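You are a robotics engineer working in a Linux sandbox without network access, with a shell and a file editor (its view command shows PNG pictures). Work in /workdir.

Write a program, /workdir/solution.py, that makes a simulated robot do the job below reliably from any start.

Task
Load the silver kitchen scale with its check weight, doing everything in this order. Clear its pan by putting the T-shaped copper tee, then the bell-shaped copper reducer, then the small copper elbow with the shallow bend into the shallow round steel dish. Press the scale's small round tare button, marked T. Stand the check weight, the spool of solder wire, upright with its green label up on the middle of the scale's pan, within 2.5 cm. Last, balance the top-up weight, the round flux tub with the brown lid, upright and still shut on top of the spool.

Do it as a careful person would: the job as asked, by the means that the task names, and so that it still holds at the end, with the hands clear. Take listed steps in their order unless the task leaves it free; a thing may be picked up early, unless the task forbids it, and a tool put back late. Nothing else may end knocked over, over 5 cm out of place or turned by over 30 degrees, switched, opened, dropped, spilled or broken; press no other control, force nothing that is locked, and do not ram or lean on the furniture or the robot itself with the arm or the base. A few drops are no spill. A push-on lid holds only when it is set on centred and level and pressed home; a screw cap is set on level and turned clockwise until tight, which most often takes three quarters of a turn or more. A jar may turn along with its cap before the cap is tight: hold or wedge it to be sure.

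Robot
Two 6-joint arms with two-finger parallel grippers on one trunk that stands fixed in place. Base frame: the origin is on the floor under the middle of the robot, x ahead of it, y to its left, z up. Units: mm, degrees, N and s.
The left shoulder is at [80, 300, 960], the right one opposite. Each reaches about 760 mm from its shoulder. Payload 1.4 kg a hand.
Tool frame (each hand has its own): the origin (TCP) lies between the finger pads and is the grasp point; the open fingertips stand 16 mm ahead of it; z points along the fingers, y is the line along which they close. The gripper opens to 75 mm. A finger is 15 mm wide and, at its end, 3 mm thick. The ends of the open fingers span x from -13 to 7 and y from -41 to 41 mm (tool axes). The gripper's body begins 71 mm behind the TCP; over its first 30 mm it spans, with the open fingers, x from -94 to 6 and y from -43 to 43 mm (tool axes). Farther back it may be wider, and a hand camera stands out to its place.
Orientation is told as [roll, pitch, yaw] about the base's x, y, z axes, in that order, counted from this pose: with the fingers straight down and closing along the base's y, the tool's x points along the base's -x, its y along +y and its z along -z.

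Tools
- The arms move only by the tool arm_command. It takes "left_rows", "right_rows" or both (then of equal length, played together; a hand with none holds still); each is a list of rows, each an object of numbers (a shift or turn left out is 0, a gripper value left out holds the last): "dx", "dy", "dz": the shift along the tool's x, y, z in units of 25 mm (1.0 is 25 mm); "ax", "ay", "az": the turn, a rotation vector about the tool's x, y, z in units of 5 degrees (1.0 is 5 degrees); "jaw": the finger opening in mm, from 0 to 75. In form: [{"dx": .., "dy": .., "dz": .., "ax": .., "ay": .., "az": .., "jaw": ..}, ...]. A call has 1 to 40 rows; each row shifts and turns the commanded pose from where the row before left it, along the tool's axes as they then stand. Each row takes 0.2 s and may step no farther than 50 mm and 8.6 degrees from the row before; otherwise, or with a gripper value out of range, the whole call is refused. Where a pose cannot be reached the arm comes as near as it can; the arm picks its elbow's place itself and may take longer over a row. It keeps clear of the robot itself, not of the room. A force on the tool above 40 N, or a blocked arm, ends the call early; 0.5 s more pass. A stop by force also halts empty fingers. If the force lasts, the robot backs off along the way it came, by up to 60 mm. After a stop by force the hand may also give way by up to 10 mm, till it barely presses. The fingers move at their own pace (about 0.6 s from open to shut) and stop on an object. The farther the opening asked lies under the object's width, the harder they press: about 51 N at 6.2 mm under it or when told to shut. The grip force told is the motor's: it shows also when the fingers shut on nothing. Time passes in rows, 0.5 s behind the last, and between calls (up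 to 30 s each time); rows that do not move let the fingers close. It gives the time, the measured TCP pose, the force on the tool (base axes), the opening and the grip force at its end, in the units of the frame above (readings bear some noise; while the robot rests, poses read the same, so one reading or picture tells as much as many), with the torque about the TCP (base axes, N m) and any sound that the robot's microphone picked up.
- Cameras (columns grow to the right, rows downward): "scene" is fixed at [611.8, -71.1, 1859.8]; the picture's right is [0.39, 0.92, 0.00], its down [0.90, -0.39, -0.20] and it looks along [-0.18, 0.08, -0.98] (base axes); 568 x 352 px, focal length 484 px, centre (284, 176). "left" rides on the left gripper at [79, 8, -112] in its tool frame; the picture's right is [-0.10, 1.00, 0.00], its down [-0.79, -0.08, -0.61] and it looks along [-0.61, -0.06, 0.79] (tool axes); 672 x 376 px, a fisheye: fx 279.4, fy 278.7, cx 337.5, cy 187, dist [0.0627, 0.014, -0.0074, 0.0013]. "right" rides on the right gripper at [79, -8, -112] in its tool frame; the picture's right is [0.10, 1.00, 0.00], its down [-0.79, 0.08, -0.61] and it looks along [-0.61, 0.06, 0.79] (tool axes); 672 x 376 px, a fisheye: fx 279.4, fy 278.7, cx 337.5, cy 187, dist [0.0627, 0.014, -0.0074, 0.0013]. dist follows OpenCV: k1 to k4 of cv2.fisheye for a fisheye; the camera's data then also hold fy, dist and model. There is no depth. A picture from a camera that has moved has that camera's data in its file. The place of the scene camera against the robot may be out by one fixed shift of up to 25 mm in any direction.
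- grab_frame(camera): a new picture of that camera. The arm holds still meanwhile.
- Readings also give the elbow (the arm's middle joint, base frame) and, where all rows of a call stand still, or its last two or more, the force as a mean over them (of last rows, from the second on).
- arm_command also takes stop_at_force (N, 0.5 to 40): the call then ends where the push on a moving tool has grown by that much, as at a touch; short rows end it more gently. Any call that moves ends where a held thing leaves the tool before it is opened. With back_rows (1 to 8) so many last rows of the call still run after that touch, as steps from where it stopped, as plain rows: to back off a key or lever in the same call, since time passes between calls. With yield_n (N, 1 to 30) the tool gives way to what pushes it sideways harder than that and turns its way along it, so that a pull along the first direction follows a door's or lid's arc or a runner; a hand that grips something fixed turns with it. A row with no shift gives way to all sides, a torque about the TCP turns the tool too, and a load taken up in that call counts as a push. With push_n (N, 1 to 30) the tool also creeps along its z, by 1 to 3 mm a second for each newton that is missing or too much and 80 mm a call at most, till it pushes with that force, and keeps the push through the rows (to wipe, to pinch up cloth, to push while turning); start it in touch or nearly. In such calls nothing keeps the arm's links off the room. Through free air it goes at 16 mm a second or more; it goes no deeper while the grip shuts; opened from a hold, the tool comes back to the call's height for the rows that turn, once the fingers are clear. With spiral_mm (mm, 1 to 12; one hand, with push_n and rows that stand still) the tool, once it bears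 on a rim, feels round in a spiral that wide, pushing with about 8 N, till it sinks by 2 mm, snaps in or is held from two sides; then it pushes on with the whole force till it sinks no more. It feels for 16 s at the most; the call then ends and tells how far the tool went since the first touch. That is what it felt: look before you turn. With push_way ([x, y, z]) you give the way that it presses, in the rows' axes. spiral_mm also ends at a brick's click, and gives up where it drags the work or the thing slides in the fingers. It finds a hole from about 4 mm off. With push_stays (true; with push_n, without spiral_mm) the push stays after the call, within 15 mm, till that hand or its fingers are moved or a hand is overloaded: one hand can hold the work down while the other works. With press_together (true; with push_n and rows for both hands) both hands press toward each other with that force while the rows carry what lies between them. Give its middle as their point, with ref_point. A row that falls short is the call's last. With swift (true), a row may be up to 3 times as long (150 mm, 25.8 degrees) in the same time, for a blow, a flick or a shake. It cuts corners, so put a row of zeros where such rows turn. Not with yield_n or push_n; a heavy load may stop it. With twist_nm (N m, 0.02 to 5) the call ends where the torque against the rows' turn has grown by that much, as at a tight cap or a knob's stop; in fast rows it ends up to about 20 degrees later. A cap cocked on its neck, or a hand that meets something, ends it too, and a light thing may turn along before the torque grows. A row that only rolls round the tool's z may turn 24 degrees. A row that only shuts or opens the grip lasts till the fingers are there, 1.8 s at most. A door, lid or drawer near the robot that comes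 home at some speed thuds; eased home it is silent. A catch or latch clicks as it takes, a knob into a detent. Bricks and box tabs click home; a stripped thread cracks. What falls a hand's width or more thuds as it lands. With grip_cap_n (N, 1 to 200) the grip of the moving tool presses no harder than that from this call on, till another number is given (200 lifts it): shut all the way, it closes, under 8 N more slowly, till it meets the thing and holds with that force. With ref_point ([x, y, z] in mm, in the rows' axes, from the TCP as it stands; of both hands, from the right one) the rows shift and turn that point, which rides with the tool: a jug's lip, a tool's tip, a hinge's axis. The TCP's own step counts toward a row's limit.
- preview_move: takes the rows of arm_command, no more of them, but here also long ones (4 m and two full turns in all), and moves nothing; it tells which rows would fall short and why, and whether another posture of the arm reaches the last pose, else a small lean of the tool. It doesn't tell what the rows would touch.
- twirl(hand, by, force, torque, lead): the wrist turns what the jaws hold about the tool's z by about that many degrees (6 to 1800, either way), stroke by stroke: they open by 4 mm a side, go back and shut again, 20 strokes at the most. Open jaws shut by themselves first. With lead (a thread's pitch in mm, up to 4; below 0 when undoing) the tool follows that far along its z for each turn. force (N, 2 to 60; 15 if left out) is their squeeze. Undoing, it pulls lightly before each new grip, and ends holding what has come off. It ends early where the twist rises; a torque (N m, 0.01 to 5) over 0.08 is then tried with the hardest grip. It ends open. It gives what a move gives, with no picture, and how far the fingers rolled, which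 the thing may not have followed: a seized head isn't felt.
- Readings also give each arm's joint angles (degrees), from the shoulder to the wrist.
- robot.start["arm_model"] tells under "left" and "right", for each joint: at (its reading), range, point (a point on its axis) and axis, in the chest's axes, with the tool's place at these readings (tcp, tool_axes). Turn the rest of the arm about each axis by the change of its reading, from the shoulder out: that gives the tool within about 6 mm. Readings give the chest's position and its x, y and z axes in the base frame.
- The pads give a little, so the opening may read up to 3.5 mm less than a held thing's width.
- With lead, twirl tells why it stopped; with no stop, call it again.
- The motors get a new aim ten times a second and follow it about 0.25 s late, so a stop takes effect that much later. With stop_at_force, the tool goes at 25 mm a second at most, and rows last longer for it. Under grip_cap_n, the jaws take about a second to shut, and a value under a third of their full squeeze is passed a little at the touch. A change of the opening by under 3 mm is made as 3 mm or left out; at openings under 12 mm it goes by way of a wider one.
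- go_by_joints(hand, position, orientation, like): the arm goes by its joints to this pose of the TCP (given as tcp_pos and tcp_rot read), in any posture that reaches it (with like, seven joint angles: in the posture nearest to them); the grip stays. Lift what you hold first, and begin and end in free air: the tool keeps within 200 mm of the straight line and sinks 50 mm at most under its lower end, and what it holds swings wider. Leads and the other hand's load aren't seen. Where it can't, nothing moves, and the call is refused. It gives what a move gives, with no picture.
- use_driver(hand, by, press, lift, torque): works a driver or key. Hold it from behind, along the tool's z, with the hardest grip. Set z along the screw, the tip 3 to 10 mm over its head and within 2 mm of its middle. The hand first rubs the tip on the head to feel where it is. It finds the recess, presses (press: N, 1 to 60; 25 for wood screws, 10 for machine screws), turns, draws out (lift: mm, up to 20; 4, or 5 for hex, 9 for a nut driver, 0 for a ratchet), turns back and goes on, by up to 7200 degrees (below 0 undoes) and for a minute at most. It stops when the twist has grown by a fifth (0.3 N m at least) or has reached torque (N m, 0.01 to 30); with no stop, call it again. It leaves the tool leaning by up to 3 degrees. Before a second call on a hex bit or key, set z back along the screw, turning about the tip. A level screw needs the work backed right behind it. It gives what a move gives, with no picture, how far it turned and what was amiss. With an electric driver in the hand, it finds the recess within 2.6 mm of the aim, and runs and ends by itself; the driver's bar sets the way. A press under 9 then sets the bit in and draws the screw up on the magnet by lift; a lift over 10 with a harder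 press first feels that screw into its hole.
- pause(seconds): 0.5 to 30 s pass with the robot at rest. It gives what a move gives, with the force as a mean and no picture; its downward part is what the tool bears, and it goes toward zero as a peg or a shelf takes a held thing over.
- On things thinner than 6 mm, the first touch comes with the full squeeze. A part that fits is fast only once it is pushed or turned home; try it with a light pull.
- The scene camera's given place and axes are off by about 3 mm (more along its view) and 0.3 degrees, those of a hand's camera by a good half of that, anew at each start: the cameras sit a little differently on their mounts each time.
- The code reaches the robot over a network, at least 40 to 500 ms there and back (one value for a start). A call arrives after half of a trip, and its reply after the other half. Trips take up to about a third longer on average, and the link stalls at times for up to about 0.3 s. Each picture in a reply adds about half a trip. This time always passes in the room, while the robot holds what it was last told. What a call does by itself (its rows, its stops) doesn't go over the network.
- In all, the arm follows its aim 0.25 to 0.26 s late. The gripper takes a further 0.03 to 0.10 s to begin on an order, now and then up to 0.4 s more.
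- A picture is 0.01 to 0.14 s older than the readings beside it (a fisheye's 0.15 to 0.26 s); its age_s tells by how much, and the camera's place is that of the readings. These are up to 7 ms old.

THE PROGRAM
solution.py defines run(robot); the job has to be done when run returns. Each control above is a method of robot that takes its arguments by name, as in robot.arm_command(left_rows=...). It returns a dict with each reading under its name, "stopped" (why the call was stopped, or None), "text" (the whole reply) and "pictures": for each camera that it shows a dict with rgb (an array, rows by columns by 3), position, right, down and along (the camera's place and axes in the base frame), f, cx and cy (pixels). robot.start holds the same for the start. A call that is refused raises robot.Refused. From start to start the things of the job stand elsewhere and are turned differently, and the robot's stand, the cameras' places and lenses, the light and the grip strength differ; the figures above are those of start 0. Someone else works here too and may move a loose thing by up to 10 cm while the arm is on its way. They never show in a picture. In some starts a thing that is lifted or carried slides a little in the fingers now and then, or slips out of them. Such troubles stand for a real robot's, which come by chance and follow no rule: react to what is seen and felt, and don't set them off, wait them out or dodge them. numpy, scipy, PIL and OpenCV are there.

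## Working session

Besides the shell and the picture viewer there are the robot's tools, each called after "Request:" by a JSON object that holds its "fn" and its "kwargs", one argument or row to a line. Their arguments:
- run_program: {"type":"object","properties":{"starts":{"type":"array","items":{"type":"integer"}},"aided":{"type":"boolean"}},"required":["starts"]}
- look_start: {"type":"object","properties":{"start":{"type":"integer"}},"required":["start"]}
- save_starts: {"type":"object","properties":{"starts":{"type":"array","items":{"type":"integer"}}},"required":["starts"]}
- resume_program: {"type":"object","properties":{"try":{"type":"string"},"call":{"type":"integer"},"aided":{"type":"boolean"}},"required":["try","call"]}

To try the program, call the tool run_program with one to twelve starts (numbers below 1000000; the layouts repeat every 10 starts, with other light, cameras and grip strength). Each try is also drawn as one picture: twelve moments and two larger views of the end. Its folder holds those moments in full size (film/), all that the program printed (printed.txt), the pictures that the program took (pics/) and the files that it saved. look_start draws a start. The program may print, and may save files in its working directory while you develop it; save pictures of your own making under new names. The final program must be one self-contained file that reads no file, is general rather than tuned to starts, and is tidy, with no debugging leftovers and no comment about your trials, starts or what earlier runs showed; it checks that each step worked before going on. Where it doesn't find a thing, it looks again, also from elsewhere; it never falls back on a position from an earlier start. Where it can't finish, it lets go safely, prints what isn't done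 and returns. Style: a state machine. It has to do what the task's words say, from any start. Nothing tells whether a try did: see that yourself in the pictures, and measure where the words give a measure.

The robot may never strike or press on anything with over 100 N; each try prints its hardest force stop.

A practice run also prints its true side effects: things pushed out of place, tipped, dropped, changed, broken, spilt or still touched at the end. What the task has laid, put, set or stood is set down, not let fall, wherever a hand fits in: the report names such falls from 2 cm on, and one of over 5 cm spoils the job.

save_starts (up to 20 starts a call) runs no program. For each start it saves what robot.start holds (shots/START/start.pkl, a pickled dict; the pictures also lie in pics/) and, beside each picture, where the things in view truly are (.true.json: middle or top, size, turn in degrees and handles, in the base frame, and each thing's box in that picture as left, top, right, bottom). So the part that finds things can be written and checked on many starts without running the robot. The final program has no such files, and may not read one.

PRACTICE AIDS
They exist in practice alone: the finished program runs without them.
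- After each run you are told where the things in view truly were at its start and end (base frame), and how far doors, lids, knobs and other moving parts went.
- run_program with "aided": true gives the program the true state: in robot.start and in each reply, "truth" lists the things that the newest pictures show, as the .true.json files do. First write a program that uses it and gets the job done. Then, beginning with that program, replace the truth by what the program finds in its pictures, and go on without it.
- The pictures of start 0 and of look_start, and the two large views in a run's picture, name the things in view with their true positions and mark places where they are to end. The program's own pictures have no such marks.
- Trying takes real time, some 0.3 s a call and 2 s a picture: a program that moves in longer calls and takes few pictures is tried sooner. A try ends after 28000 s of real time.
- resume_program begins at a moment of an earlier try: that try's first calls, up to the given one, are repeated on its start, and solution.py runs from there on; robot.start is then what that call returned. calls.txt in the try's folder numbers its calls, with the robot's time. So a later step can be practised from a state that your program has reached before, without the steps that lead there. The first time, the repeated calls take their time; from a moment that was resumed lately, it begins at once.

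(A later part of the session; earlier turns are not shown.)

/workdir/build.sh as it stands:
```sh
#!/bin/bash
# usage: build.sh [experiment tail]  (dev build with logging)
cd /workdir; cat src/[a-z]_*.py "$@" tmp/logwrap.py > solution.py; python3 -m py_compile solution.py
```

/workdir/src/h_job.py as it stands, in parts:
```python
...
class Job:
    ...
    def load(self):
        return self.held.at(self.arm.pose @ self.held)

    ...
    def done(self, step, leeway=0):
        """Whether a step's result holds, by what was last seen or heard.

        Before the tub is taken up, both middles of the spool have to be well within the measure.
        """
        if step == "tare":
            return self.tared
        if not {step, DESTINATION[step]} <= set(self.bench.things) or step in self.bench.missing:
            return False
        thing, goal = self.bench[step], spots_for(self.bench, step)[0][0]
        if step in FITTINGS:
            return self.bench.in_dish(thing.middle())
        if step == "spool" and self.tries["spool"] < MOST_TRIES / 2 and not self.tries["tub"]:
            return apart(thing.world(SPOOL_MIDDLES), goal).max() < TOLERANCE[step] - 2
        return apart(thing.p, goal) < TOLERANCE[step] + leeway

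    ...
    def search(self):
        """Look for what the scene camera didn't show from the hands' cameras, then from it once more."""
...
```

```bash
cd /workdir && sed -n 1,70p runs/045_start466/dbg.txt | cut -c1-190; cat runs/045_start466/calls.txt | sed -n 14,26p | cut -c1-200; cat tmp/replay.py; cat tmp/logwrap.py | head -60
```

```text
clear_view None None call 0 t 0
    go 1 to [ 276.4  425.  1050. ] miss [-1.3 -0.3 -0.6] 0.5 ln15 w38.1 F [ 0.1 -1.9 -3. ]
    go 2 to [ 276.4 -425.  1050. ] miss [-0.4  0.7 -0.7] 0.6 ln15 w38.1 F [-0.3  0.7 -2.4]
survey None None call 2 t 8.0
    seek scale 0.66 [567.2 -20.3 895.6] 0 1
    seek dish 0.63 [670.  178.  895.6] 0 1
    seek tub 0.53 [467.7 169.4 895.6] 0 1
    seek reducer 0.55 [515.2 -45.2 913.6] 0 1
    seek tee 0.53 [614.4  19.  925.6] -2 1
    seek elbow 0.62 [552.2  30.  922.4] 0 1
    seek spool 0.53 [ 500.8 -258.3  895.6] 0 1
approach tee None call 3 t 8.0
    go 4 to [ 381.2   97.2 1040.6] miss [ 1.6 -1.9 -0.8] 0.3 ln20 w38.1 F [-3.   2.9 -2.8]
    look 5 s248 err [ 6.3 15.3  4.7] [0.9 2.1 0.4] sca57/61 dis65/59 tub65/65 red54/20 tee70/20 elb68/53 spo65/66
    go 6 to [556.5  33.  990.4] miss [0.2 1.7 0.4] 0.4 ln49 w58.1 F [-5.2  3.3 -1.9]
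    look 7 s166 err [ 7.5 17.2 -3.2] [ 1.2  2.1 -0.4] sca39/43 dis62/53 red60/58 tee67/50 elb54/71 spo54/12
    go 8 to [586.8  29.  953.3] miss [-0.2 -1.3 -0.4] 0.1 ln49 w58.1 F [-4.8  3.8 -1.6]
    look 9 s102 err [ 6.7 15.3 -4.1] [ 1.2  2.  -0.5] sca39/29 dis48/37 red59/51 tee45/37 elb57/68
take tee left call 9 t 36.3
    go 10 to [605.1  28.5 931.5] miss [ 1.1 -1.7  3.3] 0.7 ln50 w58.1 F [-1.   0.1  1.4]
    look 11 s99 err [ 6.5 15.  -4.2] [ 1.3  2.  -0.6] sca55/26 dis57/36 red62/36 tee39/31 elb54/71
    go 12 to [594.2  28.2 949.4] miss [-0.2  1.7 -0.6] 0.2 ln49 w58.1 F [ 4.4 -2.5  0.2]
    go 13 to [604.6  28.2 931.5] miss [-1.2 -0.7 -2.2] 0.3 ln49 w58.1 F [-5.6  3.7 -0.8]
    look 14 s107 err [ 6.5 15.2 -4.1] [ 1.3  2.  -0.6] sca62/25 dis58/37 red64/35 tee53/29 elb53/65
    grip 15 (0, 30) 38.5 31.3
lift tee left call 15 t 51.7
    go 16 to [605.3  26.6 954.1] miss [ 0.7 -0.5  3.4] 0.4 ln50 w38.5 F [ 5.  -3.8  0.2]
    look 17 s95 err [ 6.7 15.  -5.5] [ 1.2  2.1 -0.6] sca35/28 dis51/40 red59/35 elb62/62 tee50/34d2
    held [-0.4 -2.6  0.9] tilt 3
carry tee left call 17 t 54.6
    ! 18 ['stopped in row 8 (left hand): the held thing left the tool; the commanded pose is now the measured one']
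put_back tee left call 19 t 60.1
    grip 20 (0, 30) 0.7 0.0
open_hand tee left call 20 t 62.6
    go 21 to [ 615.1  122.6 1012.3] miss [ 0.4  0.1 -0.4] 0.4 ln50 w0.7 F [ 5.9 -2.   2.1]
clear_view tee left call 21 t 65.4
    go 22 to [ 276.4  425.  1050. ] miss [-2.1 -2.1  0.3] 0.5 ln14 w37.6 F [ 0.2 -0.8 -2.3]
survey tee None call 22 t 72.0
    seek scale 0.66 [567.1 -20.2 895.6] 0 1
    seek dish 0.86 [671.5 178.5 895.6] 0 1
    seek tub 0.72 [467.8 169.4 895.6] 0 1
    seek reducer 0.74 [515.  -45.  913.6] 0 1
    seek elbow 0.84 [552.3  30.  922.4] 0 1
    seek tee 0.42 [769.   -3.  907.6] -139 1
    seek spool 0.75 [ 501.1 -259.4  895.6] -2 1
approach tee None call 23 t 72.0
put_back tee None call 23 t 72.0
open_hand tee None call 23 t 72.0
clear_view tee None call 23 t 72.0
survey tee None call 23 t 72.0
    seek scale 0.66 [567.2 -20.2 895.6] 0 1
    seek dish 0.85 [671.7 178.5 895.6] 0 1
    seek tub 0.72 [467.8 169.4 895.6] 0 1
    seek reducer 0.74 [515.2 -45.1 913.6] 0 1
    seek tee 0.72 [769.   -2.9 907.6] -139 1
    seek elbow 0.84 [552.4  30.1 922.4] 1 1
    seek spool 0.76 [ 501.1 -259.3  895.6] -2 1
approach tee None call 24 t 72.0
put_back tee None call 24 t 72.0
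open_hand tee None call 24 t 72.0
clear_view tee None call 24 t 72.0
survey tee None call 24 t 72.0
    seek scale 0.66 [567.2 -20.2 895.6] 0 1
    seek dish 0.86 [671.6 178.5 895.6] 0 1
    seek tub 0.72 [467.8 169.4 895.6] 0 1
    seek reducer 0.74 [515.3 -45.2 913.6] 0 1
    seek tee 0.73 [768.3  -2.7 907.6] -139 1
    seek elbow 0.84 [552.4  30.1 922.4] 1 1
    seek spool 0.75 [ 501.1 -259.3  895.6] -2 1
approach tee None call 25 t 72.0
14 47.9 s grab_frame
15 51.7 s arm_command
16 54.6 s arm_command
17 55.1 s grab_frame
18 58.9 s arm_command
19 60.1 s go_by_joints
20 62.6 s arm_command
21 65.4 s arm_command
22 72.0 s arm_command
23 72.5 s grab_frame
24 75.6 s grab_frame
25 78.0 s grab_frame
26 80.2 s grab_frame


_live_run = run
def run(robot):
    log = _pickle.load(open(REPLAY[0] + '/log.pkl', 'rb'))
    for n, k, r in log:
        for p in r.get('pictures', {}).values(): p['rgb'] = cv2.imdecode(p['rgb'], 1)
    class R:
        start = log[0][2]; Refused = robot.Refused; k = 0
        def __getattr__(s, name):
            def f(**kw):
                R.k += 1
                if R.k <= REPLAY[1]:
                    assert log[R.k][0] == name, (R.k, name)
                    return log[R.k][2]
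                return getattr(robot, name)(**kw)
            return f
    _live_run(R())


import pickle as _pickle, time as _time, traceback as _tb
np.set_printoptions(precision=1, suppress=True, linewidth=200)
_dbg = open('dbg.txt', 'w'); _looks = []; _clock = [0]; _job = [None]
def _d(*a): print(*a, file=_dbg, flush=True)
class _Rec:
    def __init__(s, robot):
        s._r = robot; s.start = robot.start; s.Refused = robot.Refused; s.log = [('start', {}, robot.start)]
    def __getattr__(s, name):
        def f(**k):
            r = getattr(s._r, name)(**k); s.log.append((name, k, r)); _clock[0] = r.get('clock', _clock[0])
            extra = [l for l in r['text'].split('\n') if name == 'arm_command' and not l.startswith(('left', 'right', 'chest', 'clock', 'stops so'))]
            if extra: _d('    !', len(s.log) - 1, extra)
            return r
        return f
def _n(): return len(_job[0].robot.log) - 1
def _wrap(cls, name, after, before=None):
    f = getattr(cls, name)
    def g(s, *a, **k):
        if before: before(s, a, k)
        try: r = f(s, *a, **k)
        except Exception as e:
            if cls is Job and not isinstance(e, Trouble): print('BUG', _tb.format_exc())
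            raise
        after(s, r, a, k); return r
    g.__name__ = name; setattr(cls, name, g)
def _look(s, r, a, k):
    cam, fitted = r; o_ = Outline(cam, fitted); m, sh = o_.agreement(cam, len(fitted))
    _looks.append((_n(), s.side, cam.p, cam.R, [(t.name, t.p, t.R) for t in fitted], [(t.name, t.p, t.R) for t in a[0]], s.pose.p, s.pose.R))
    e = s.error.predict(s.q)[0]
    _d(f'    look {_n()} s{np.sum((m - 0.15) * sh * o_.expected):.0f} err', e[:3], np.degrees(e[3:]), ' '.join(f'{t.name[:3]}{x*100:.0f}/{y*100:.0f}' + (f'd{np.linalg.norm(t.p-o.p):.0f}' if np.linalg.norm(t.p-o.p) > 1.5 else '') for t, o, x, y in zip(fitted, a[0], m, sh) if y > .05))
_wrap(Arm, 'look', _look)
_wrap(Arm, 'go', lambda s, r, a, k: _d(f'    go {_n()} to', a[-1].p, 'miss', s.pose.p - a[-1].p, f'{np.degrees(np.linalg.norm(s.pose.twist_to(a[-1])[3:])):.1f} ln{np.degrees(np.arccos(-s.pose.R[2,2])):.0f} w{s.width} F', np.array(s.reply[s.side + '_ft_force'])))
_wrap(Arm, 'grip', lambda s, r, a, k: _d(f'    grip {_n()}', a, s.width, s.reply[s.side + '_grip_force']))
_wrap(Bench, 'seek', lambda s, r, a, k: _d(f'    seek {a[1]} {r[0]:.2f}', r[1].p, round(heading(r[1].R[:, 0])), round(r[1].R[2, 2])))
_wrap(Job, 'follow_load', lambda s, r, a, k: _d('    held', s.load().middle() - s.held.at(s.arm.pose @ s.grasp.held).middle(), f'tilt {np.degrees(np.linalg.norm(turn_vector(s.held.R @ s.grasp.held.R.T))):.0f}'))
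_lk = likeness
def likeness(*a):
    r = _lk(*a)
    if _tb.extract_stack(limit=3)[0].name == '<listcomp>' and _tb.extract_stack(limit=4)[0].name == 'confirm' and _tb.extract_stack(limit=2)[0].name == '<genexpr>': _d(f'      like {r:.2f}', a[1].p)
    return r
for _name, _f in list(vars(Job).items()):
    if _name in 'clear_view survey search approach take lift carry set_down let_go make_room centre_tub press put_back put_down open_hand rise report'.split():
        _wrap(Job, _name, lambda *a: None, lambda s, a, k, _name=_name: _d(_name, s.step, s.arm and s.arm.side, 'call', _n(), 't', _clock[0]))
def run(robot):
    rec = _Rec(robot); job = _job[0] = Job(rec)
    try: job.run()
    except BaseException: _d(_tb.format_exc()); raise
    finally:
        for n, k, r in rec.log:
            for p in r.get('pictures', {}).values(): p['rgb'] = cv2.imencode('.png', np.ascontiguousarray(p['rgb']))[1]
        _pickle.dump(rec.log, open('log.pkl', 'wb')); _pickle.dump(_looks, open('looks.pkl', 'wb'))
```

```bash
cd /workdir && cp solution.py tmp/solution_045_dev.py && cat > solution.py <<'EOF'
def run(robot):
    print(robot.start["text"])
    for k in range(3):
        robot.grab_frame(camera="left"); robot.grab_frame(camera="scene")
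        robot.pause(seconds=0.5)
EOF
```

```text
(no output)
```

Request:
{"fn": "resume_program", "kwargs": {
  "try": "045_start466",
  "call": 18
}}

```text
start 466: the program ran to its end; ended at 67 s after 9 calls; force stops 0; side effects: tee was dropped, not set down; copper tee was let fall 5 cm into its place; picture: runs/046_start466/film.png
truly, at the start (base frame, mm): copper tee middle [608.0, 17.0, 919.0], turned 90.0 degrees; steel parts dish middle [664.0, 170.0, 911.0], turned -123.0 degrees; copper reducer coupling middle [509.0, -55.0, 942.0], turned 103.0 degrees; shallow copper elbow middle [545.0, 25.0, 917.0], turned 90.0 degrees; kitchen scale tare button middle [474.0, -85.0, 909.0], slid to -0.0 (shut 0.0, open 2.0); solder wire spool middle [461.0, -267.0, 911.0], turned 90.0 degrees; kitchen scale pan top [578.0, -30.0, 908.0], turned -90.0 degrees; flux tub middle [460.0, 160.0, 908.0], turned 90.0 degrees; flux tub lid middle [460.0, 160.0, 924.0], turned 90.0 degrees; eighth bend of the thin copper strip middle [420.0, 491.0, 890.0], turned to -0.0 degrees (shut 0.0, open 70.0); seventh bend of the thin copper strip middle [457.0, 492.0, 890.0], turned to -0.0 degrees (shut 0.0, open 70.0); sixth bend of the thin copper strip middle [493.0, 492.0, 890.0], turned to -0.0 degrees (shut 0.0, open 70.0); fifth bend of the thin copper strip middle [529.0, 493.0, 890.0], turned to -0.0 degrees (shut 0.0, open 70.0); thin copper strip middle [565.0, 493.0, 890.0], turned 90.0 degrees; fourth bend of the thin copper strip middle [601.0, 494.0, 890.0], turned to -0.0 degrees (shut 0.0, open 70.0); kitchen scale middle [560.0, -30.0, 899.0], turned -90.0 degrees
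truly, at the end (base frame, mm): copper tee middle [765.0, -15.0, 901.0], turned -48.0 degrees; steel parts dish middle [664.0, 170.0, 911.0], turned -123.0 degrees; copper reducer coupling middle [509.0, -55.0, 942.0], turned 103.0 degrees; shallow copper elbow middle [545.0, 25.0, 917.0], turned 90.0 degrees; kitchen scale tare button middle [474.0, -85.0, 909.0], slid to -0.0 (shut 0.0, open 2.0); solder wire spool middle [461.0, -267.0, 911.0], turned 90.0 degrees; kitchen scale pan top [578.0, -30.0, 908.0], turned -90.0 degrees; kitchen scale middle [560.0, -30.0, 899.0], turned -90.0 degrees; flux tub lid middle [460.0, 160.0, 924.0], turned 90.0 degrees; steel bench block middle [915.0, 140.0, 902.0], turned 96.0 degrees; scouring pad middle [900.0, -50.0, 894.0], turned 90.0 degrees; tape measure middle [710.0, -230.0, 923.0], turned 120.0 degrees; c-shaped copper sheet middle [795.0, 463.0, 890.0], turned 90.0 degrees; third bend of the thin copper strip middle [637.0, 494.0, 890.0], turned to -0.0 degrees (shut 0.0, open 70.0); fourth bend of the thin copper strip middle [601.0, 494.0, 890.0], turned to -0.0 degrees (shut 0.0, open 70.0); second bend of the thin copper strip middle [673.0, 495.0, 890.0], turned to -0.0 degrees (shut 0.0, open 70.0)
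truly, parts that move: kitchen scale tare button slides from 0 (shut) to 2 (open) mm: -0 at the start, -0 to -0 on the way, -0 at the end; eighth bend of the thin copper strip turns from 0 (shut) to 70 (open) degrees: -0 at the start, -0 to -0 on the way, -0 at the end; seventh bend of the thin copper strip turns from 0 (shut) to 70 (open) degrees: -0 at the start, -0 to -0 on the way, -0 at the end; sixth bend of the thin copper strip turns from 0 (shut) to 70 (open) degrees: -0 at the start, -0 to -0 on the way, -0 at the end; fifth bend of the thin copper strip turns from 0 (shut) to 70 (open) degrees: -0 at the start, -0 to -0 on the way, -0 at the end; fourth bend of the thin copper strip turns from 0 (shut) to 70 (open) degrees: -0 at the start, -0 to -0 on the way, -0 at the end; third bend of the thin copper strip turns from 0 (shut) to 70 (open) degrees: -0 at the start, -0 to -0 on the way, -0 at the end; second bend of the thin copper strip turns from 0 (shut) to 70 (open) degrees: -0 at the start, -0 to -0 on the way, -0 at the end
clock: 58.9
left_tcp_pos: [639.2, 107.0, 982.1]
left_tcp_rot: [-3.3, -51.9, 2.7]
left_ft_force: [-1.3, 0.1, -1.4]
left_moment: [-0.01, -0.01, -0.05]
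left_width: 18.3
left_grip_force: 0.0
left_joint angles: [21.6, 43.7, 0.0, 56.4, 29.6, 105.7, 15.3]
left_elbow: [248.1, 225.1, 1151.0]
right_tcp_pos: [276.5, -424.8, 1051.3]
right_tcp_rot: [-0.1, -15.0, -29.7]
right_ft_force: [-0.3, -0.2, -0.3]
right_moment: [0.0, -0.02, 0.0]
right_width: 38.1
right_grip_force: 0.1
right_joint angles: [-29.9, -6.8, 0.0, 93.8, 78.0, 90.1, -0.2]
right_elbow: [50.1, -293.9, 1221.9]
left joints allow a turn about the tool's z of: [130.0, -100.0]
chest position: [-0.1, -0.0, 960.0]
chest axes: [[1.0, 0.0, 0.0], [0.0, 1.0, 0.0], [0.0, 0.0, 1.0]]
stopped in row 8 (left hand): the held thing left the tool; the commanded pose is now the measured one
```

```bash
cd /workdir && ./build.sh; ls runs/046_start466/pics/*.png; python3 - <<'EOF'
import glob,cv2,numpy as np
fs=sorted(glob.glob('/workdir/runs/046_start466/pics/*.png'))
fs=[f for f in fs if 'right' not in f][-8:]
ims=[cv2.resize(cv2.imread(f),(568,352)) for f in fs]
for im,f in zip(ims,fs): cv2.putText(im,f.split('/')[-1],(5,20),0,0.6,(0,255,255),2)
ims=ims[:6] if len(ims)>=6 else ims
cv2.imwrite('/workdir/tmp/z.png',np.vstack([np.hstack(ims[i:i+2]) for i in range(0,6,2)]))
EOF
```

```text
runs/046_start466/pics/027_left.png
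runs/046_start466/pics/028_scene.png
runs/046_start466/pics/030_left.png
runs/046_start466/pics/031_scene.png
runs/046_start466/pics/033_left.png
runs/046_start466/pics/034_scene.png
```

View /workdir/tmp/z.png

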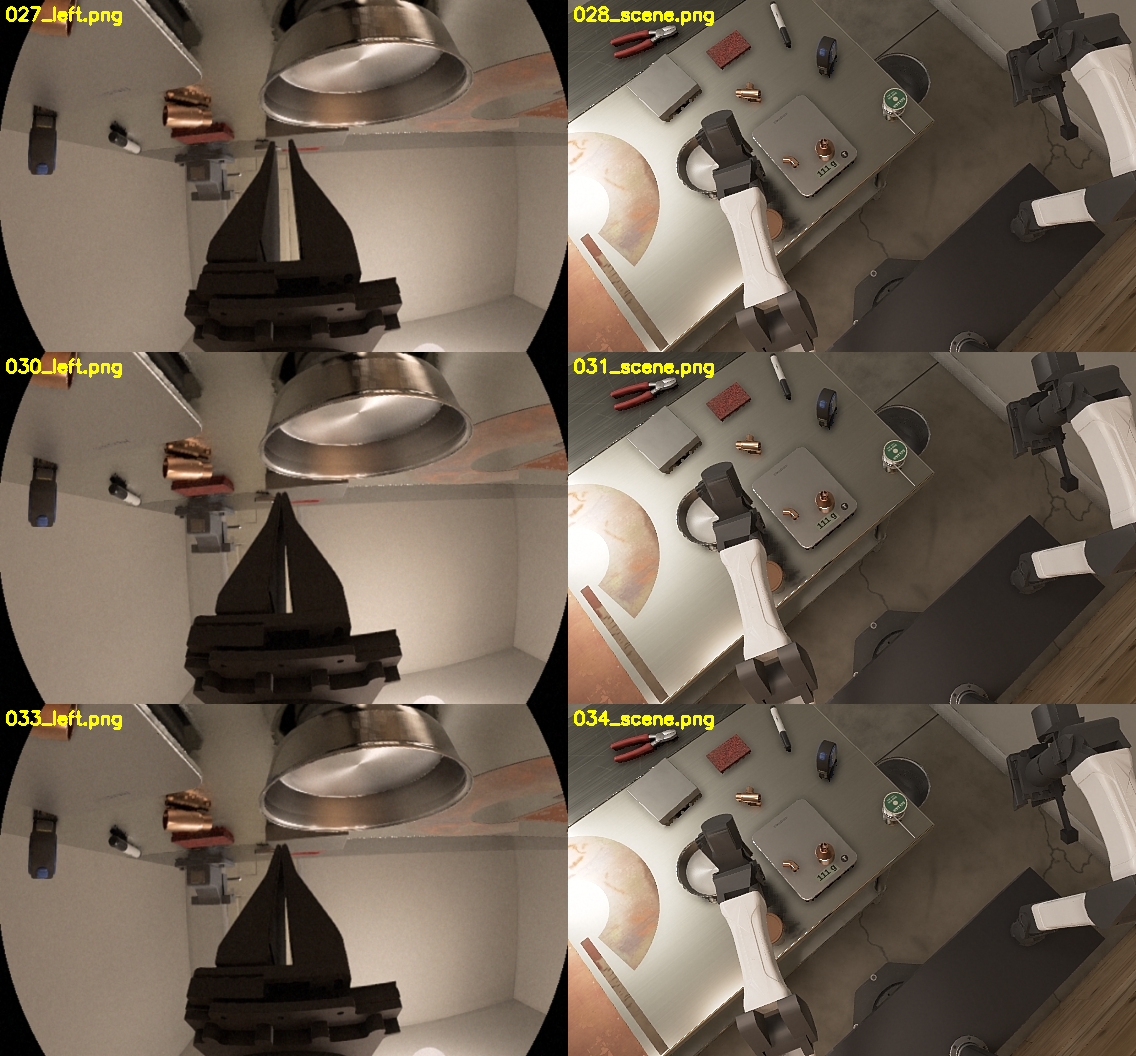

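```bash
cd /workdir && cat > tmp/slips.py <<'EOF'
import glob,re,pickle,numpy as np
for f in sorted(glob.glob('runs/0[2-4]*_start*/dbg.txt')):
    L=open(f).read().split('\n'); st=None; last={}
    for i,l in enumerate(L):
        w=l.split()
        if not w: continue
        if l[0]!=' ': st=w
        if w[0]=='seek':
            m=re.search(r'\[([^]]*)\]',l); last[w[1]]=np.array(m[1].split(),float)
        if w[0]=='grip' and '(0,' in l: gw=w[-2]
        if w[0]=='!' and 'left the tool' in l and st[0] in('lift','carry','set_down'):
            name=st[1]; n=int(w[1])
            try: log=pickle.load(open(f.replace('dbg.txt','log.pkl'),'rb')); hp=np.array(log[n][2][st[2]+'_tcp_pos'])
            except Exception as e: hp=np.zeros(3)
            nxt=next((x for x in L[i:] if x.strip().startswith('seek '+name)),None)
            p=np.array(re.search(r'\[([^]]*)\]',nxt)[1].split(),float) if nxt else np.zeros(3)
            print(f.split('/')[1],st[0],name,'w',gw,'from',last.get(name).round(),'hand',hp.round(),'landed',p.round(),'d_from %.0f d_hand %.0f'%(np.linalg.norm((p-last[name])[:2]),np.linalg.norm((p-hp)[:2])))
EOF
python3 tmp/slips.py
```

```text
022_start1 carry reducer w 44.0 from [528.  48. 902.] hand [561. 114. 960.] landed [540. 108. 902.] d_from 62 d_hand 22
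022_start2 lift tee w 38.9 from [567.  76. 926.] hand [551.  58. 971.] landed [568.  79. 926.] d_from 3 d_hand 27
026_start106 lift spool w 56.0 from [ 489. -253.  886.] hand [ 506. -268.  977.] landed [ 485. -257.  886.] d_from 6 d_hand 24
027_start140 lift spool w 56.3 from [ 610. -203.  867.] hand [ 603. -212.  987.] landed [ 605. -206.  867.] d_from 5 d_hand 7
028_start206 carry spool w 55.8 from [ 495. -279.  896.] hand [ 539. -163.  983.] landed [ 516. -226.  896.] d_from 57 d_hand 68
029_start208 lift tee w 38.2 from [571.  24. 911.] hand [546.  12. 960.] landed [571.  28. 911.] d_from 4 d_hand 30
029_start208 lift tee w 38.9 from [571.  28. 911.] hand [544.  15. 970.] landed [570.  27. 911.] d_from 1 d_hand 28
029_start208 lift tee w 38.7 from [570.  27. 911.] hand [546.  13. 963.] landed [569.  32. 911.] d_from 5 d_hand 30
029_start209 lift spool w 55.4 from [ 451. -240.  896.] hand [ 482. -241.  990.] landed [ 450. -238.  896.] d_from 1 d_hand 31
031_start403 lift reducer w 44.2 from [498.  63. 907.] hand [495.  43. 966.] landed [492.  60. 907.] d_from 6 d_hand 18
031_start403 carry reducer w 44.2 from [492.  60. 907.] hand [611. 180. 969.] landed [691. 319. 924.] d_from 326 d_hand 161
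031_start419 lift reducer w 44.2 from [446. -33. 908.] hand [461. -36. 970.] landed [458. -42. 908.] d_from 15 d_hand 7
032_start310 carry tee w 15.6 from [634. 147. 911.] hand [603. 151. 994.] landed [614. 138. 911.] d_from 21 d_hand 17
032_start317 lift reducer w 27.1 from [491. 266. 930.] hand [524. 252. 945.] landed [550. 258. 896.] d_from 59 d_hand 27
033_start326 carry reducer w 44.2 from [591. 106. 910.] hand [652. 128. 975.] landed [658. 174. 923.] d_from 96 d_hand 47
033_start329 lift tee w 38.1 from [556.  73. 920.] hand [551.  63. 968.] landed [555.  77. 920.] d_from 5 d_hand 15
035_start428 lift spool w 54.9 from [ 555. -147.  885.] hand [ 550. -133.  984.] landed [ 557. -152.  885.] d_from 6 d_hand 20
036_start434 carry tee w 39.1 from [580.  58. 915.] hand [558. 147. 968.] landed [577. 122. 897.] d_from 63 d_hand 32
037_start444 lift tub w 72.1 from [422. 227. 900.] hand [410. 208. 950.] landed [437. 222. 900.] d_from 15 d_hand 30
038_start443 lift elbow w 18.9 from [486. 116. 919.] hand [495. 124. 957.] landed [485. 122. 919.] d_from 6 d_hand 10
038_start443 lift spool w 56.3 from [ 471. -139.  892.] hand [ 486. -134.  976.] landed [ 463. -143.  892.] d_from 9 d_hand 25
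040_start456 carry reducer w 44.2 from [503. -66. 914.] hand [575.  21. 980.] landed [513. -67. 914.] d_from 11 d_hand 107
044_start456 carry reducer w 44.2 from [503. -66. 914.] hand [575.  21. 980.] landed [503. -66. 914.] d_from 1 d_hand 113
045_start461 lift spool w 56.0 from [ 526. -138.  898.] hand [ 537. -140.  968.] landed [ 530. -141.  898.] d_from 5 d_hand 8
045_start461 carry spool w 55.6 from [ 530. -141.  898.] hand [549.  24. 983.] landed [537. -36. 898.] d_from 105 d_hand 61
045_start466 carry tee w 38.5 from [614.  19. 926.] hand [639. 107. 982.] landed [769.  -3. 908.] d_from 156 d_hand 170
045_start468 lift reducer w 44.5 from [467. -63. 915.] hand [478. -72. 974.] landed [476. -69. 915.] d_from 11 d_hand 4
```

```bash
cd /workdir && grep -n -A22 "left the tool" runs/033_start326/dbg.txt | cut -c1-170 | head -50; cat runs/033_start326/printed.txt; tail -3 runs/033_start326/calls.txt; cat src/e_scene.py
```

```text
92:    ! 48 ['stopped in row 13 (left hand): the held thing left the tool; the commanded pose is now the measured one']
93-recover reducer left call 49 t 140.7
94-    go 50 to [610.1 153.9 998.2] miss [-1.1 -0.  -4.9] 0.7 ln51 w0.2 F [ 3.4 -1.2 -0.8]
95-clear_view reducer left call 50 t 143.5
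96-    go 51 to [ 276.3  425.  1049.9] miss [ 0.6  1.1 -0.2] 0.9 ln16 w37.3 F [ 2.2 -0.3 -0.2]
97-survey reducer None call 51 t 150.3
98-    seek scale 0.59 [547.8 -20.6 888.3] 0 1
99-    seek dish 0.86 [653.9 180.2 888.3] 0 1
100-    seek tub 0.88 [447.  170.2 888.3] 0 1
101-    seek tee 0.62 [674.6 205.1 913.3] -2 -1
102-    seek elbow 0.90 [532.5  30.  915.1] -1 1
103-    seek reducer 0.58 [658.3 174.1 923. ] -5 0
104-    seek spool 0.74 [ 481.4 -259.9  888.3] 0 1
105-approach elbow None call 52 t 150.3
106-    go 53 to [486.6  31.9 999.4] miss [ 0.5 -0.3 -0.9] 0.3 ln37 w41.4 F [-4.5  4.2 -1. ]
107-    look 54 s99 err [-13.6  12.4  -9.2] [ 1.1  2.  -0.1] sca16/45 dis61/28 tub63/71 elb73/69 red28/19
108-    go 55 to [511.5  30.3 956.4] miss [-1.2  0.5 -1.2] 0.4 ln37 w41.4 F [-1.6  1.7 -0.6]
109-    look 56 s84 err [-14.1  11.7  -9.5] [ 1.   1.9 -0.2] sca20/47 dis69/20 tub59/58 elb72/68
110-take elbow left call 56 t 210.7
111-    go 57 to [526.2  31.3 931.3] miss [ 0.1 -1.   1.2] 0.3 ln37 w41.4 F [-4.5  2.6 -0.8]
112-    look 58 s78 err [-14.3  11.7  -9.8] [ 0.9  2.  -0.3] sca32/45 dis63/19 tub56/44 elb71/67
113-    grip 59 (0, 30) 10.8 27.8
114-recover elbow left call 59 t 238.7
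DROP reducer [ 52. 130. 103.]
Trouble in carry (reducer): test drop
Trouble in carry (reducer): stopped in row 13 (left hand): the held thing left the tool
Trouble in take (elbow): the fingers shut to 11 mm instead of 21
DROP elbow [ 18. 103.  52.]
Trouble in carry (elbow): test drop
The job is done.
96 424.8 s grab_frame
97 432.2 s arm_command
98 432.5 s grab_frame


# Finding the things on the bench

GRID = 2.0


class TopView:
    """The edges in a picture as seen from straight above, within a zone of the bench."""

    def __init__(self, camera, middle, half):
        self.camera, self.fields = camera, {}
        steps = [np.arange(-h, h + 1, GRID) for h in half]
        self.spots = np.dstack(np.meshgrid(*steps, indexing="ij")) + middle[:2]

    def field(self, kind, level):
        """Strength and direction of edges; those of no fixed sign have their angle doubled."""
        key = kind, round(level / 4)
        if key not in self.fields:
            uv = self.camera.project(np.dstack([self.spots, np.full(self.spots.shape[:2], level)]))
            gx, gy = np.gradient(self.camera.colours(uv) @ EDGE_CUES[kind] * -2.0)
            slope = gx + 1j * gy
            field = slope * (slope if kind == ANY else np.abs(slope)) / (1 + np.abs(slope) ** 2)
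            field[self.camera.colours(uv, self.camera.blind) > 0] = 0
            field[np.any((uv < 0) | (uv > vec(*self.camera.blind.shape[::-1]) - 1), axis=2)] = 0
            self.fields[key] = cv2.GaussianBlur(np.dstack([field.real, field.imag]).astype(np.float32), (0, 0), 0.8)
        return self.fields[key]

    def match(self, thing):
        """How well the thing's outline fits with the thing shifted to each spot."""
        outline = Outline(self.camera, [thing])
        score = np.zeros(self.spots.shape[:2], np.float32)
        steep = self.camera.ray(outline.uv)[:, 2] < -0.2
        for kind in set(outline.kind[steep]):
            own = steep & (outline.kind == kind)
            level = outline.points[own, 2].mean()
            spots = self.camera.on_level(outline.uv[own], level)
            ahead = self.camera.on_level(outline.uv[own] + outline.normal[own], level) - spots
            way = np.exp(1j * np.arctan2(ahead[:, 1], ahead[:, 0]) * (2 if kind == ANY else 1))
            cells = np.round((spots - thing.p)[:, :2] / GRID).astype(int)
            radius = np.abs(cells).max()
            kernel = np.zeros((2 * radius + 1,) * 2, complex)
            np.add.at(kernel, tuple((cells + radius).T), way)
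            for channel, weights in zip(cv2.split(self.field(kind, level)), (kernel.real, kernel.imag)):
                score += cv2.filter2D(channel, -1, weights.astype(np.float32), borderType=cv2.BORDER_CONSTANT)
        return score / max(len(outline.kind), 1)

    def candidates(self, models, count, odds=1.0):
        """The best few placings of the given, differently turned, models of a thing."""
        scores = np.array([self.match(model) * odds for model in models])
        found = []
        for _ in range(count):
            k, row, column = np.unravel_index(np.argmax(scores), scores.shape)
            found.append(Thing(models[k].name, np.r_[self.spots[row, column], models[k].p[2]], models[k].R))
            alike = [np.linalg.norm(turn_vector(model.R @ models[k].R.T)) < 0.7 for model in models]
            scores[alike, max(row - 5, 0):row + 6, max(column - 5, 0):column + 6] = -1
        return found


LIKELY_LEVELS, WORK_ZONE = (855, 890, 925), (vec(560, 0, 0), (290, 420))
CONVINCING = {"scale": 0.25, "dish": 0.2, "spool": 0.25, "tub": 0.2, "tee": 0.15, "reducer": 0.2, "elbow": 0.15}


def right_colour(camera, thing):
    """How far, 0 to 1, what should be brown or copper is filled with that colour, rather than grey, red or yellow."""
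    shapes = dict(thing.parts).get(WARM)
    if not shapes:
        return 1.0
    area = np.zeros_like(camera.blind)
    for shape in shapes:
        paint(camera, area, thing.world(shape.corners), 1)
    inside, around = area > camera.blind, cv2.dilate(area, np.ones((25, 25), np.uint8)) > area
    red, green, blue = camera.rgb[inside].astype(float).T
    if not (inside.any() and 0.26 < np.median((green - blue) / np.maximum(red - blue, 1)) < 0.7):
        return 0.0
    warmth = camera.cues[..., 0]
    return min(np.mean(warmth[inside] > np.percentile(warmth[around], 30) + 0.06) / 0.65, 1.0)


def settle(camera, thing, slack, others):
    """Fit a thing to a picture from near by; gives how well it then fits and the share of it in sight."""
    fit(camera, [thing], slack, widths=(3, 2, 1.4, 1, 1, 0.8))
    match, share = Outline(camera, [thing] + others).agreement(camera, 1 + len(others))
    return match[0], share[0]


def likeness(camera, thing, others, rise=0):
    """Fit a resting thing to a picture, and tell how sure it is that the picture shows it there."""
    match, share = settle(camera, thing, (10, rise, 0, 6) if thing.name == "scale" else (5, 0, 0, 10), others)
    return match * np.sqrt(share) * right_colour(camera, thing)


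def wire_yaw(camera, spool):
    """The yaw of the spool at which its loose end of wire lies on a thin line in the picture."""
    yaws = np.arange(0, 360, 1.5)
    poses = Pose(np.tile(spool.p, (len(yaws), 1)), yawed(yaws))
    line = np.linspace(WIRE_END.a, WIRE_END.b, 24)[4:-1]
    left, on, right = (camera.colours(camera.project(poses.world(line + side * LEFT)))[..., 2]
                       for side in (-4.5, 0, 4.5))
    ridge = np.maximum(np.minimum(on - left, on - right), np.minimum(left - on, right - on))
    return yaws[np.argmax(np.clip(ridge, -0.03, 0.08).mean(axis=1))]


class Bench:
    """Where the things of the job are believed to be, and which of them are missing."""

    def __init__(self):
        self.things, self.missing, self.searches = {}, set(SHAPES), 0

    def __getitem__(self, name):
        return self.things[name]

    def but(self, *names):
        return [thing for name, thing in self.things.items() if name not in names]

    def put(self, thing):
        """Note a thing's pose; what lies in the dish goes along with it."""
        if thing.name == "dish" and "dish" in self.things:
            for other in self.but("dish"):
                if other.name in FITTINGS and self.in_dish(other.middle()):
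                    other.p = other.p + thing.p - self["dish"].p
        self.things[thing.name] = thing
        self.missing.discard(thing.name)

    def in_dish(self, point):
        return "dish" in self.things and apart(point, self["dish"].p) < DISH_FLOOR

    def on_pan(self, point):
        return np.all(np.abs(self["scale"].own(point)[:2]) < SHAPES["scale"][0][1][0].half)

    def against_dish(self, name):
        """Whether a thing lies on the bench so near the dish that no finger fits in between."""
        thing = self[name]
        return not self.on_pan(thing.middle()) and apart(thing.corners(), self["dish"].p).min() < DISH_RIM + 15

    def ground(self, point):
        """The height of the pan or the bench at a point."""
        return self["scale"].p[2] + SCALE_TOP * self.on_pan(point)

    def level_under(self, point, name):
        """The height of what a thing would rest on there."""
        if name == "tub" and "spool" in self.things and apart(point, self["spool"].p) < SPOOL_RADIUS:
            return self["spool"].p[2] + SPOOL_HEIGHT
        if name in FITTINGS and self.in_dish(point):
            return self["dish"].p[2] + DISH_BASE
        return self["scale"].p[2] if name == "dish" else self.ground(point)

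    def seek_scale(self, camera):
        """The best fit of the scale in a picture, and how well it fits."""
        known = self.things.get("scale")
        middle, half = self.zone("scale")
        view, results = TopView(camera, middle, half), []
        yaws = heading(known.R[:, 0]) + np.arange(-60, 61, 6) if known else np.arange(0, 360, 6)
        for level in [known.p[2]] if known else LIKELY_LEVELS:
            models = [Thing("scale", np.r_[middle[:2], level], yawed(yaw)) for yaw in yaws]
            for scale in view.candidates(models, 2):
                results.append((likeness(camera, scale, [], 0 if known else 25), scale))
        return max(results, key=lambda result: result[0])

    def odds(self, name, spots):
        """How likely a thing is at these spots: more near where it was, and not in the dish's mirroring wall."""
        way = apart(spots[..., :2], self.things.get(name, self["scale"]).p[:2])
        reach = (300 if name in self.things or name in FITTINGS else 1000) + 60 * self.searches
        odds = np.exp(-(way / reach) ** 2) + 0.3 * np.exp(-(way / 15) ** 2) * (name not in self.missing)
        if name != "dish" and "dish" in self.things:
            out = apart(spots[..., :2], self["dish"].p[:2])
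            odds *= (out < DISH_FLOOR - 6) & (name in FITTINGS) | (out > DISH_RIM + 6)
        return odds

    def seek(self, camera, name, others):
        """The best fit of a thing in a picture, beside the others, and how well it fits.

        On the pan there is nothing for a thing to lean against.
        """
        if name == "scale":
            return self.seek_scale(camera)
        blind, results = camera.blind.copy(), []
        for shape, other in [(shape, other) for other in others if other.name not in ("scale", "dish")
                             for shape in other.shapes]:
            paint(camera, camera.blind, other.world(shape.corners), 1)
        middle, half = self.zone(name)
        view, level = TopView(camera, middle, half), self.level_under(middle, name)
        for axes, height, step in RESTS[name]:
            models = [Thing(name, np.r_[middle[:2], level + height], yawed(yaw) @ axes) for yaw in range(0, 360, step)]
            for thing in view.candidates(models, 6 if name in self.missing else 3, self.odds(name, view.spots)):
                centre = thing.middle()
                rise = self.level_under(centre, name) - level
                thing.p = thing.p + camera.on_level(camera.project(centre), centre[2] + rise) - centre
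                likely = 0.85 * (not self.on_pan(centre)) if thing.leans() else 1
                results.append((likeness(camera, thing, others) * self.odds(name, thing.p) * likely, thing))
        camera.blind = blind
        score, thing = max(results, key=lambda result: result[0])
        if name == "spool":
            thing.R = yawed(wire_yaw(camera, thing))
        return score, thing

    def zone(self, name):
        """Where to search: round the known place, or all over the bench for what is missing."""
        return WORK_ZONE if name in self.missing else (self[name].middle(), (150, 150))

    def survey(self, camera, names):
        """Find these things afresh in a picture, those in doubt last. Each new search asks less."""
        for name in sorted(names, key=lambda name: name in self.missing - {"scale", "dish"}):
            score, thing = self.seek(camera, name, self.but(name, *self.missing))
            if score > CONVINCING[name] + max(0.08 - 0.03 * self.searches, 0):
                self.put(thing)
            else:
                self.missing.add(name)
                if name == "scale":
                    return
```

```bash
cd /workdir && cat > solution.py <<'EOF'
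def run(robot):
    robot.pause(seconds=1)
    robot.grab_frame(camera="scene")
EOF
```

```text
(no output)
```

Request:
{"fn": "resume_program", "kwargs": {
  "try": "033_start326",
  "call": 52
}}

```text
start 326: the program ran to its end; ended at 153 s after 2 calls; force stops 0; side effects: none; picture: runs/047_start326/film.png
truly, at the start (base frame, mm): copper tee middle [608.0, 17.0, 919.0], turned 90.0 degrees; steel parts dish middle [664.0, 170.0, 911.0], turned -123.0 degrees; copper reducer coupling middle [509.0, -55.0, 942.0], turned 103.0 degrees; shallow copper elbow middle [545.0, 25.0, 917.0], turned 90.0 degrees; kitchen scale tare button middle [474.0, -85.0, 909.0], slid to -0.0 (shut 0.0, open 2.0); solder wire spool middle [461.0, -267.0, 911.0], turned 90.0 degrees; kitchen scale pan top [578.0, -30.0, 908.0], turned -90.0 degrees; flux tub middle [460.0, 160.0, 908.0], turned 90.0 degrees; flux tub lid middle [460.0, 160.0, 924.0], turned 90.0 degrees; eighth bend of the thin copper strip middle [420.0, 491.0, 890.0], turned to -0.0 degrees (shut 0.0, open 70.0); seventh bend of the thin copper strip middle [457.0, 492.0, 890.0], turned to -0.0 degrees (shut 0.0, open 70.0); sixth bend of the thin copper strip middle [493.0, 492.0, 890.0], turned to -0.0 degrees (shut 0.0, open 70.0); fifth bend of the thin copper strip middle [529.0, 493.0, 890.0], turned to -0.0 degrees (shut 0.0, open 70.0); thin copper strip middle [565.0, 493.0, 890.0], turned 90.0 degrees; fourth bend of the thin copper strip middle [601.0, 494.0, 890.0], turned to -0.0 degrees (shut 0.0, open 70.0); kitchen scale middle [560.0, -30.0, 899.0], turned -90.0 degrees
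truly, at the end (base frame, mm): copper tee middle [685.0, 199.0, 915.0], turned 85.0 degrees; steel parts dish middle [664.0, 170.0, 911.0], turned -123.0 degrees; copper reducer coupling middle [635.0, 165.0, 926.0], turned -48.0 degrees; shallow copper elbow middle [545.0, 25.0, 917.0], turned 90.0 degrees; kitchen scale tare button middle [474.0, -85.0, 909.0], slid to -0.0 (shut 0.0, open 2.0); solder wire spool middle [461.0, -267.0, 911.0], turned 90.0 degrees; kitchen scale pan top [578.0, -30.0, 908.0], turned -90.0 degrees; flux tub middle [460.0, 160.0, 908.0], turned 90.0 degrees; eighth bend of the thin copper strip middle [420.0, 491.0, 890.0], turned to -0.0 degrees (shut 0.0, open 70.0); seventh bend of the thin copper strip middle [457.0, 492.0, 890.0], turned to -0.0 degrees (shut 0.0, open 70.0); sixth bend of the thin copper strip middle [493.0, 492.0, 890.0], turned to -0.0 degrees (shut 0.0, open 70.0); fifth bend of the thin copper strip middle [529.0, 493.0, 890.0], turned to -0.0 degrees (shut 0.0, open 70.0); thin copper strip middle [565.0, 493.0, 890.0], turned 90.0 degrees; flux tub lid middle [460.0, 160.0, 924.0], turned 90.0 degrees; fourth bend of the thin copper strip middle [601.0, 494.0, 890.0], turned to -0.0 degrees (shut 0.0, open 70.0); third bend of the thin copper strip middle [637.0, 494.0, 890.0], turned to -0.0 degrees (shut 0.0, open 70.0)
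truly, parts that move: kitchen scale tare button slides from 0 (shut) to 2 (open) mm: -0 at the start, -0 to -0 on the way, -0 at the end; eighth bend of the thin copper strip turns from 0 (shut) to 70 (open) degrees: -0 at the start, -0 to -0 on the way, -0 at the end; seventh bend of the thin copper strip turns from 0 (shut) to 70 (open) degrees: -0 at the start, -0 to -0 on the way, -0 at the end; sixth bend of the thin copper strip turns from 0 (shut) to 70 (open) degrees: -0 at the start, -0 to -0 on the way, -0 at the end; fifth bend of the thin copper strip turns from 0 (shut) to 70 (open) degrees: -0 at the start, -0 to -0 on the way, -0 at the end; fourth bend of the thin copper strip turns from 0 (shut) to 70 (open) degrees: -0 at the start, -0 to -0 on the way, -0 at the end; third bend of the thin copper strip turns from 0 (shut) to 70 (open) degrees: -0 at the start, -0 to -0 on the way, -0 at the end; second bend of the thin copper strip turns from 0 (shut) to 70 (open) degrees: -0 at the start, -0 to -0 on the way, -0 at the end
```

```bash
cd /workdir && ./build.sh
```

```text
(no output)
```

```bash
cd /workdir && sed -i 's|self.tries\["spool"\] < MOST_TRIES / 2 and not self.tries\["tub"\]|self.tries["spool"] < MOST_TRIES - 2 and not self.tries["tub"]|' src/h_job.py && grep -n 'MOST_TRIES - 2' src/h_job.py && cp -r src versions/src_048 && cat src/[a-z]_*.py > solution.py && python3 -m py_compile solution.py && (python3 -m pyflakes solution.py 2>/dev/null; true) && awk 'length>120' solution.py | wc -l && grep -n -i -E "open\(|pickle|debug|start [0-9]|run [0-9]|trial|TODO|truth" solution.py; grep -n "^\s*#" solution.py | cut -c1-150
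```

```text
131:        if step == "spool" and self.tries["spool"] < MOST_TRIES - 2 and not self.tries["tub"]:
0
22:# Geometry
162:# The things of the job
164:# Kinds of edge: weights of the cues (warmth, greenness, brightness), inside minus outside.
273:# The spool's loose end of wire, and the spool's middle without and with it.
277:# The parts of each thing in its own frame, hindmost first: kind of edge and shapes.
297:# The ways in which a thing can lie at rest: its axes, the height of its origin, and the step of its possible yaws.
336:# Fitting outlines to a picture
460:# The hand and its camera
462:# Sections of a finger from tip to root: z, how far it reaches along -x, and its thickness.
532:# Finding the things on the bench
742:# The arms
1010:# Planning grasps, places and ways
1062:# A way to take a thing: the spot between the fingers and the heading of their closing line in the thing's frame
1063:# (None for a round thing), its width there, the point of the finger that comes to the spot, how far short of the
1064:# spot that stays, how far the fingertips reach below it, and a cost.
1123:# The places in the dish (away from the arm, to its left) that leave room for what follows, and what a mm off costs.
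1233:# The job
1242:# How a thing is handled: the grip's cap and the weight (N), how high it is lifted and hovers over its place,
1243:# and how far the fingers may be off when they shut: ahead, sideways and in height (mm).
1254:# How far a thing may be off from where it is believed to be, as the slack of fit().
1280:    # Seeing
1365:    # Moving
1445:    # States
```

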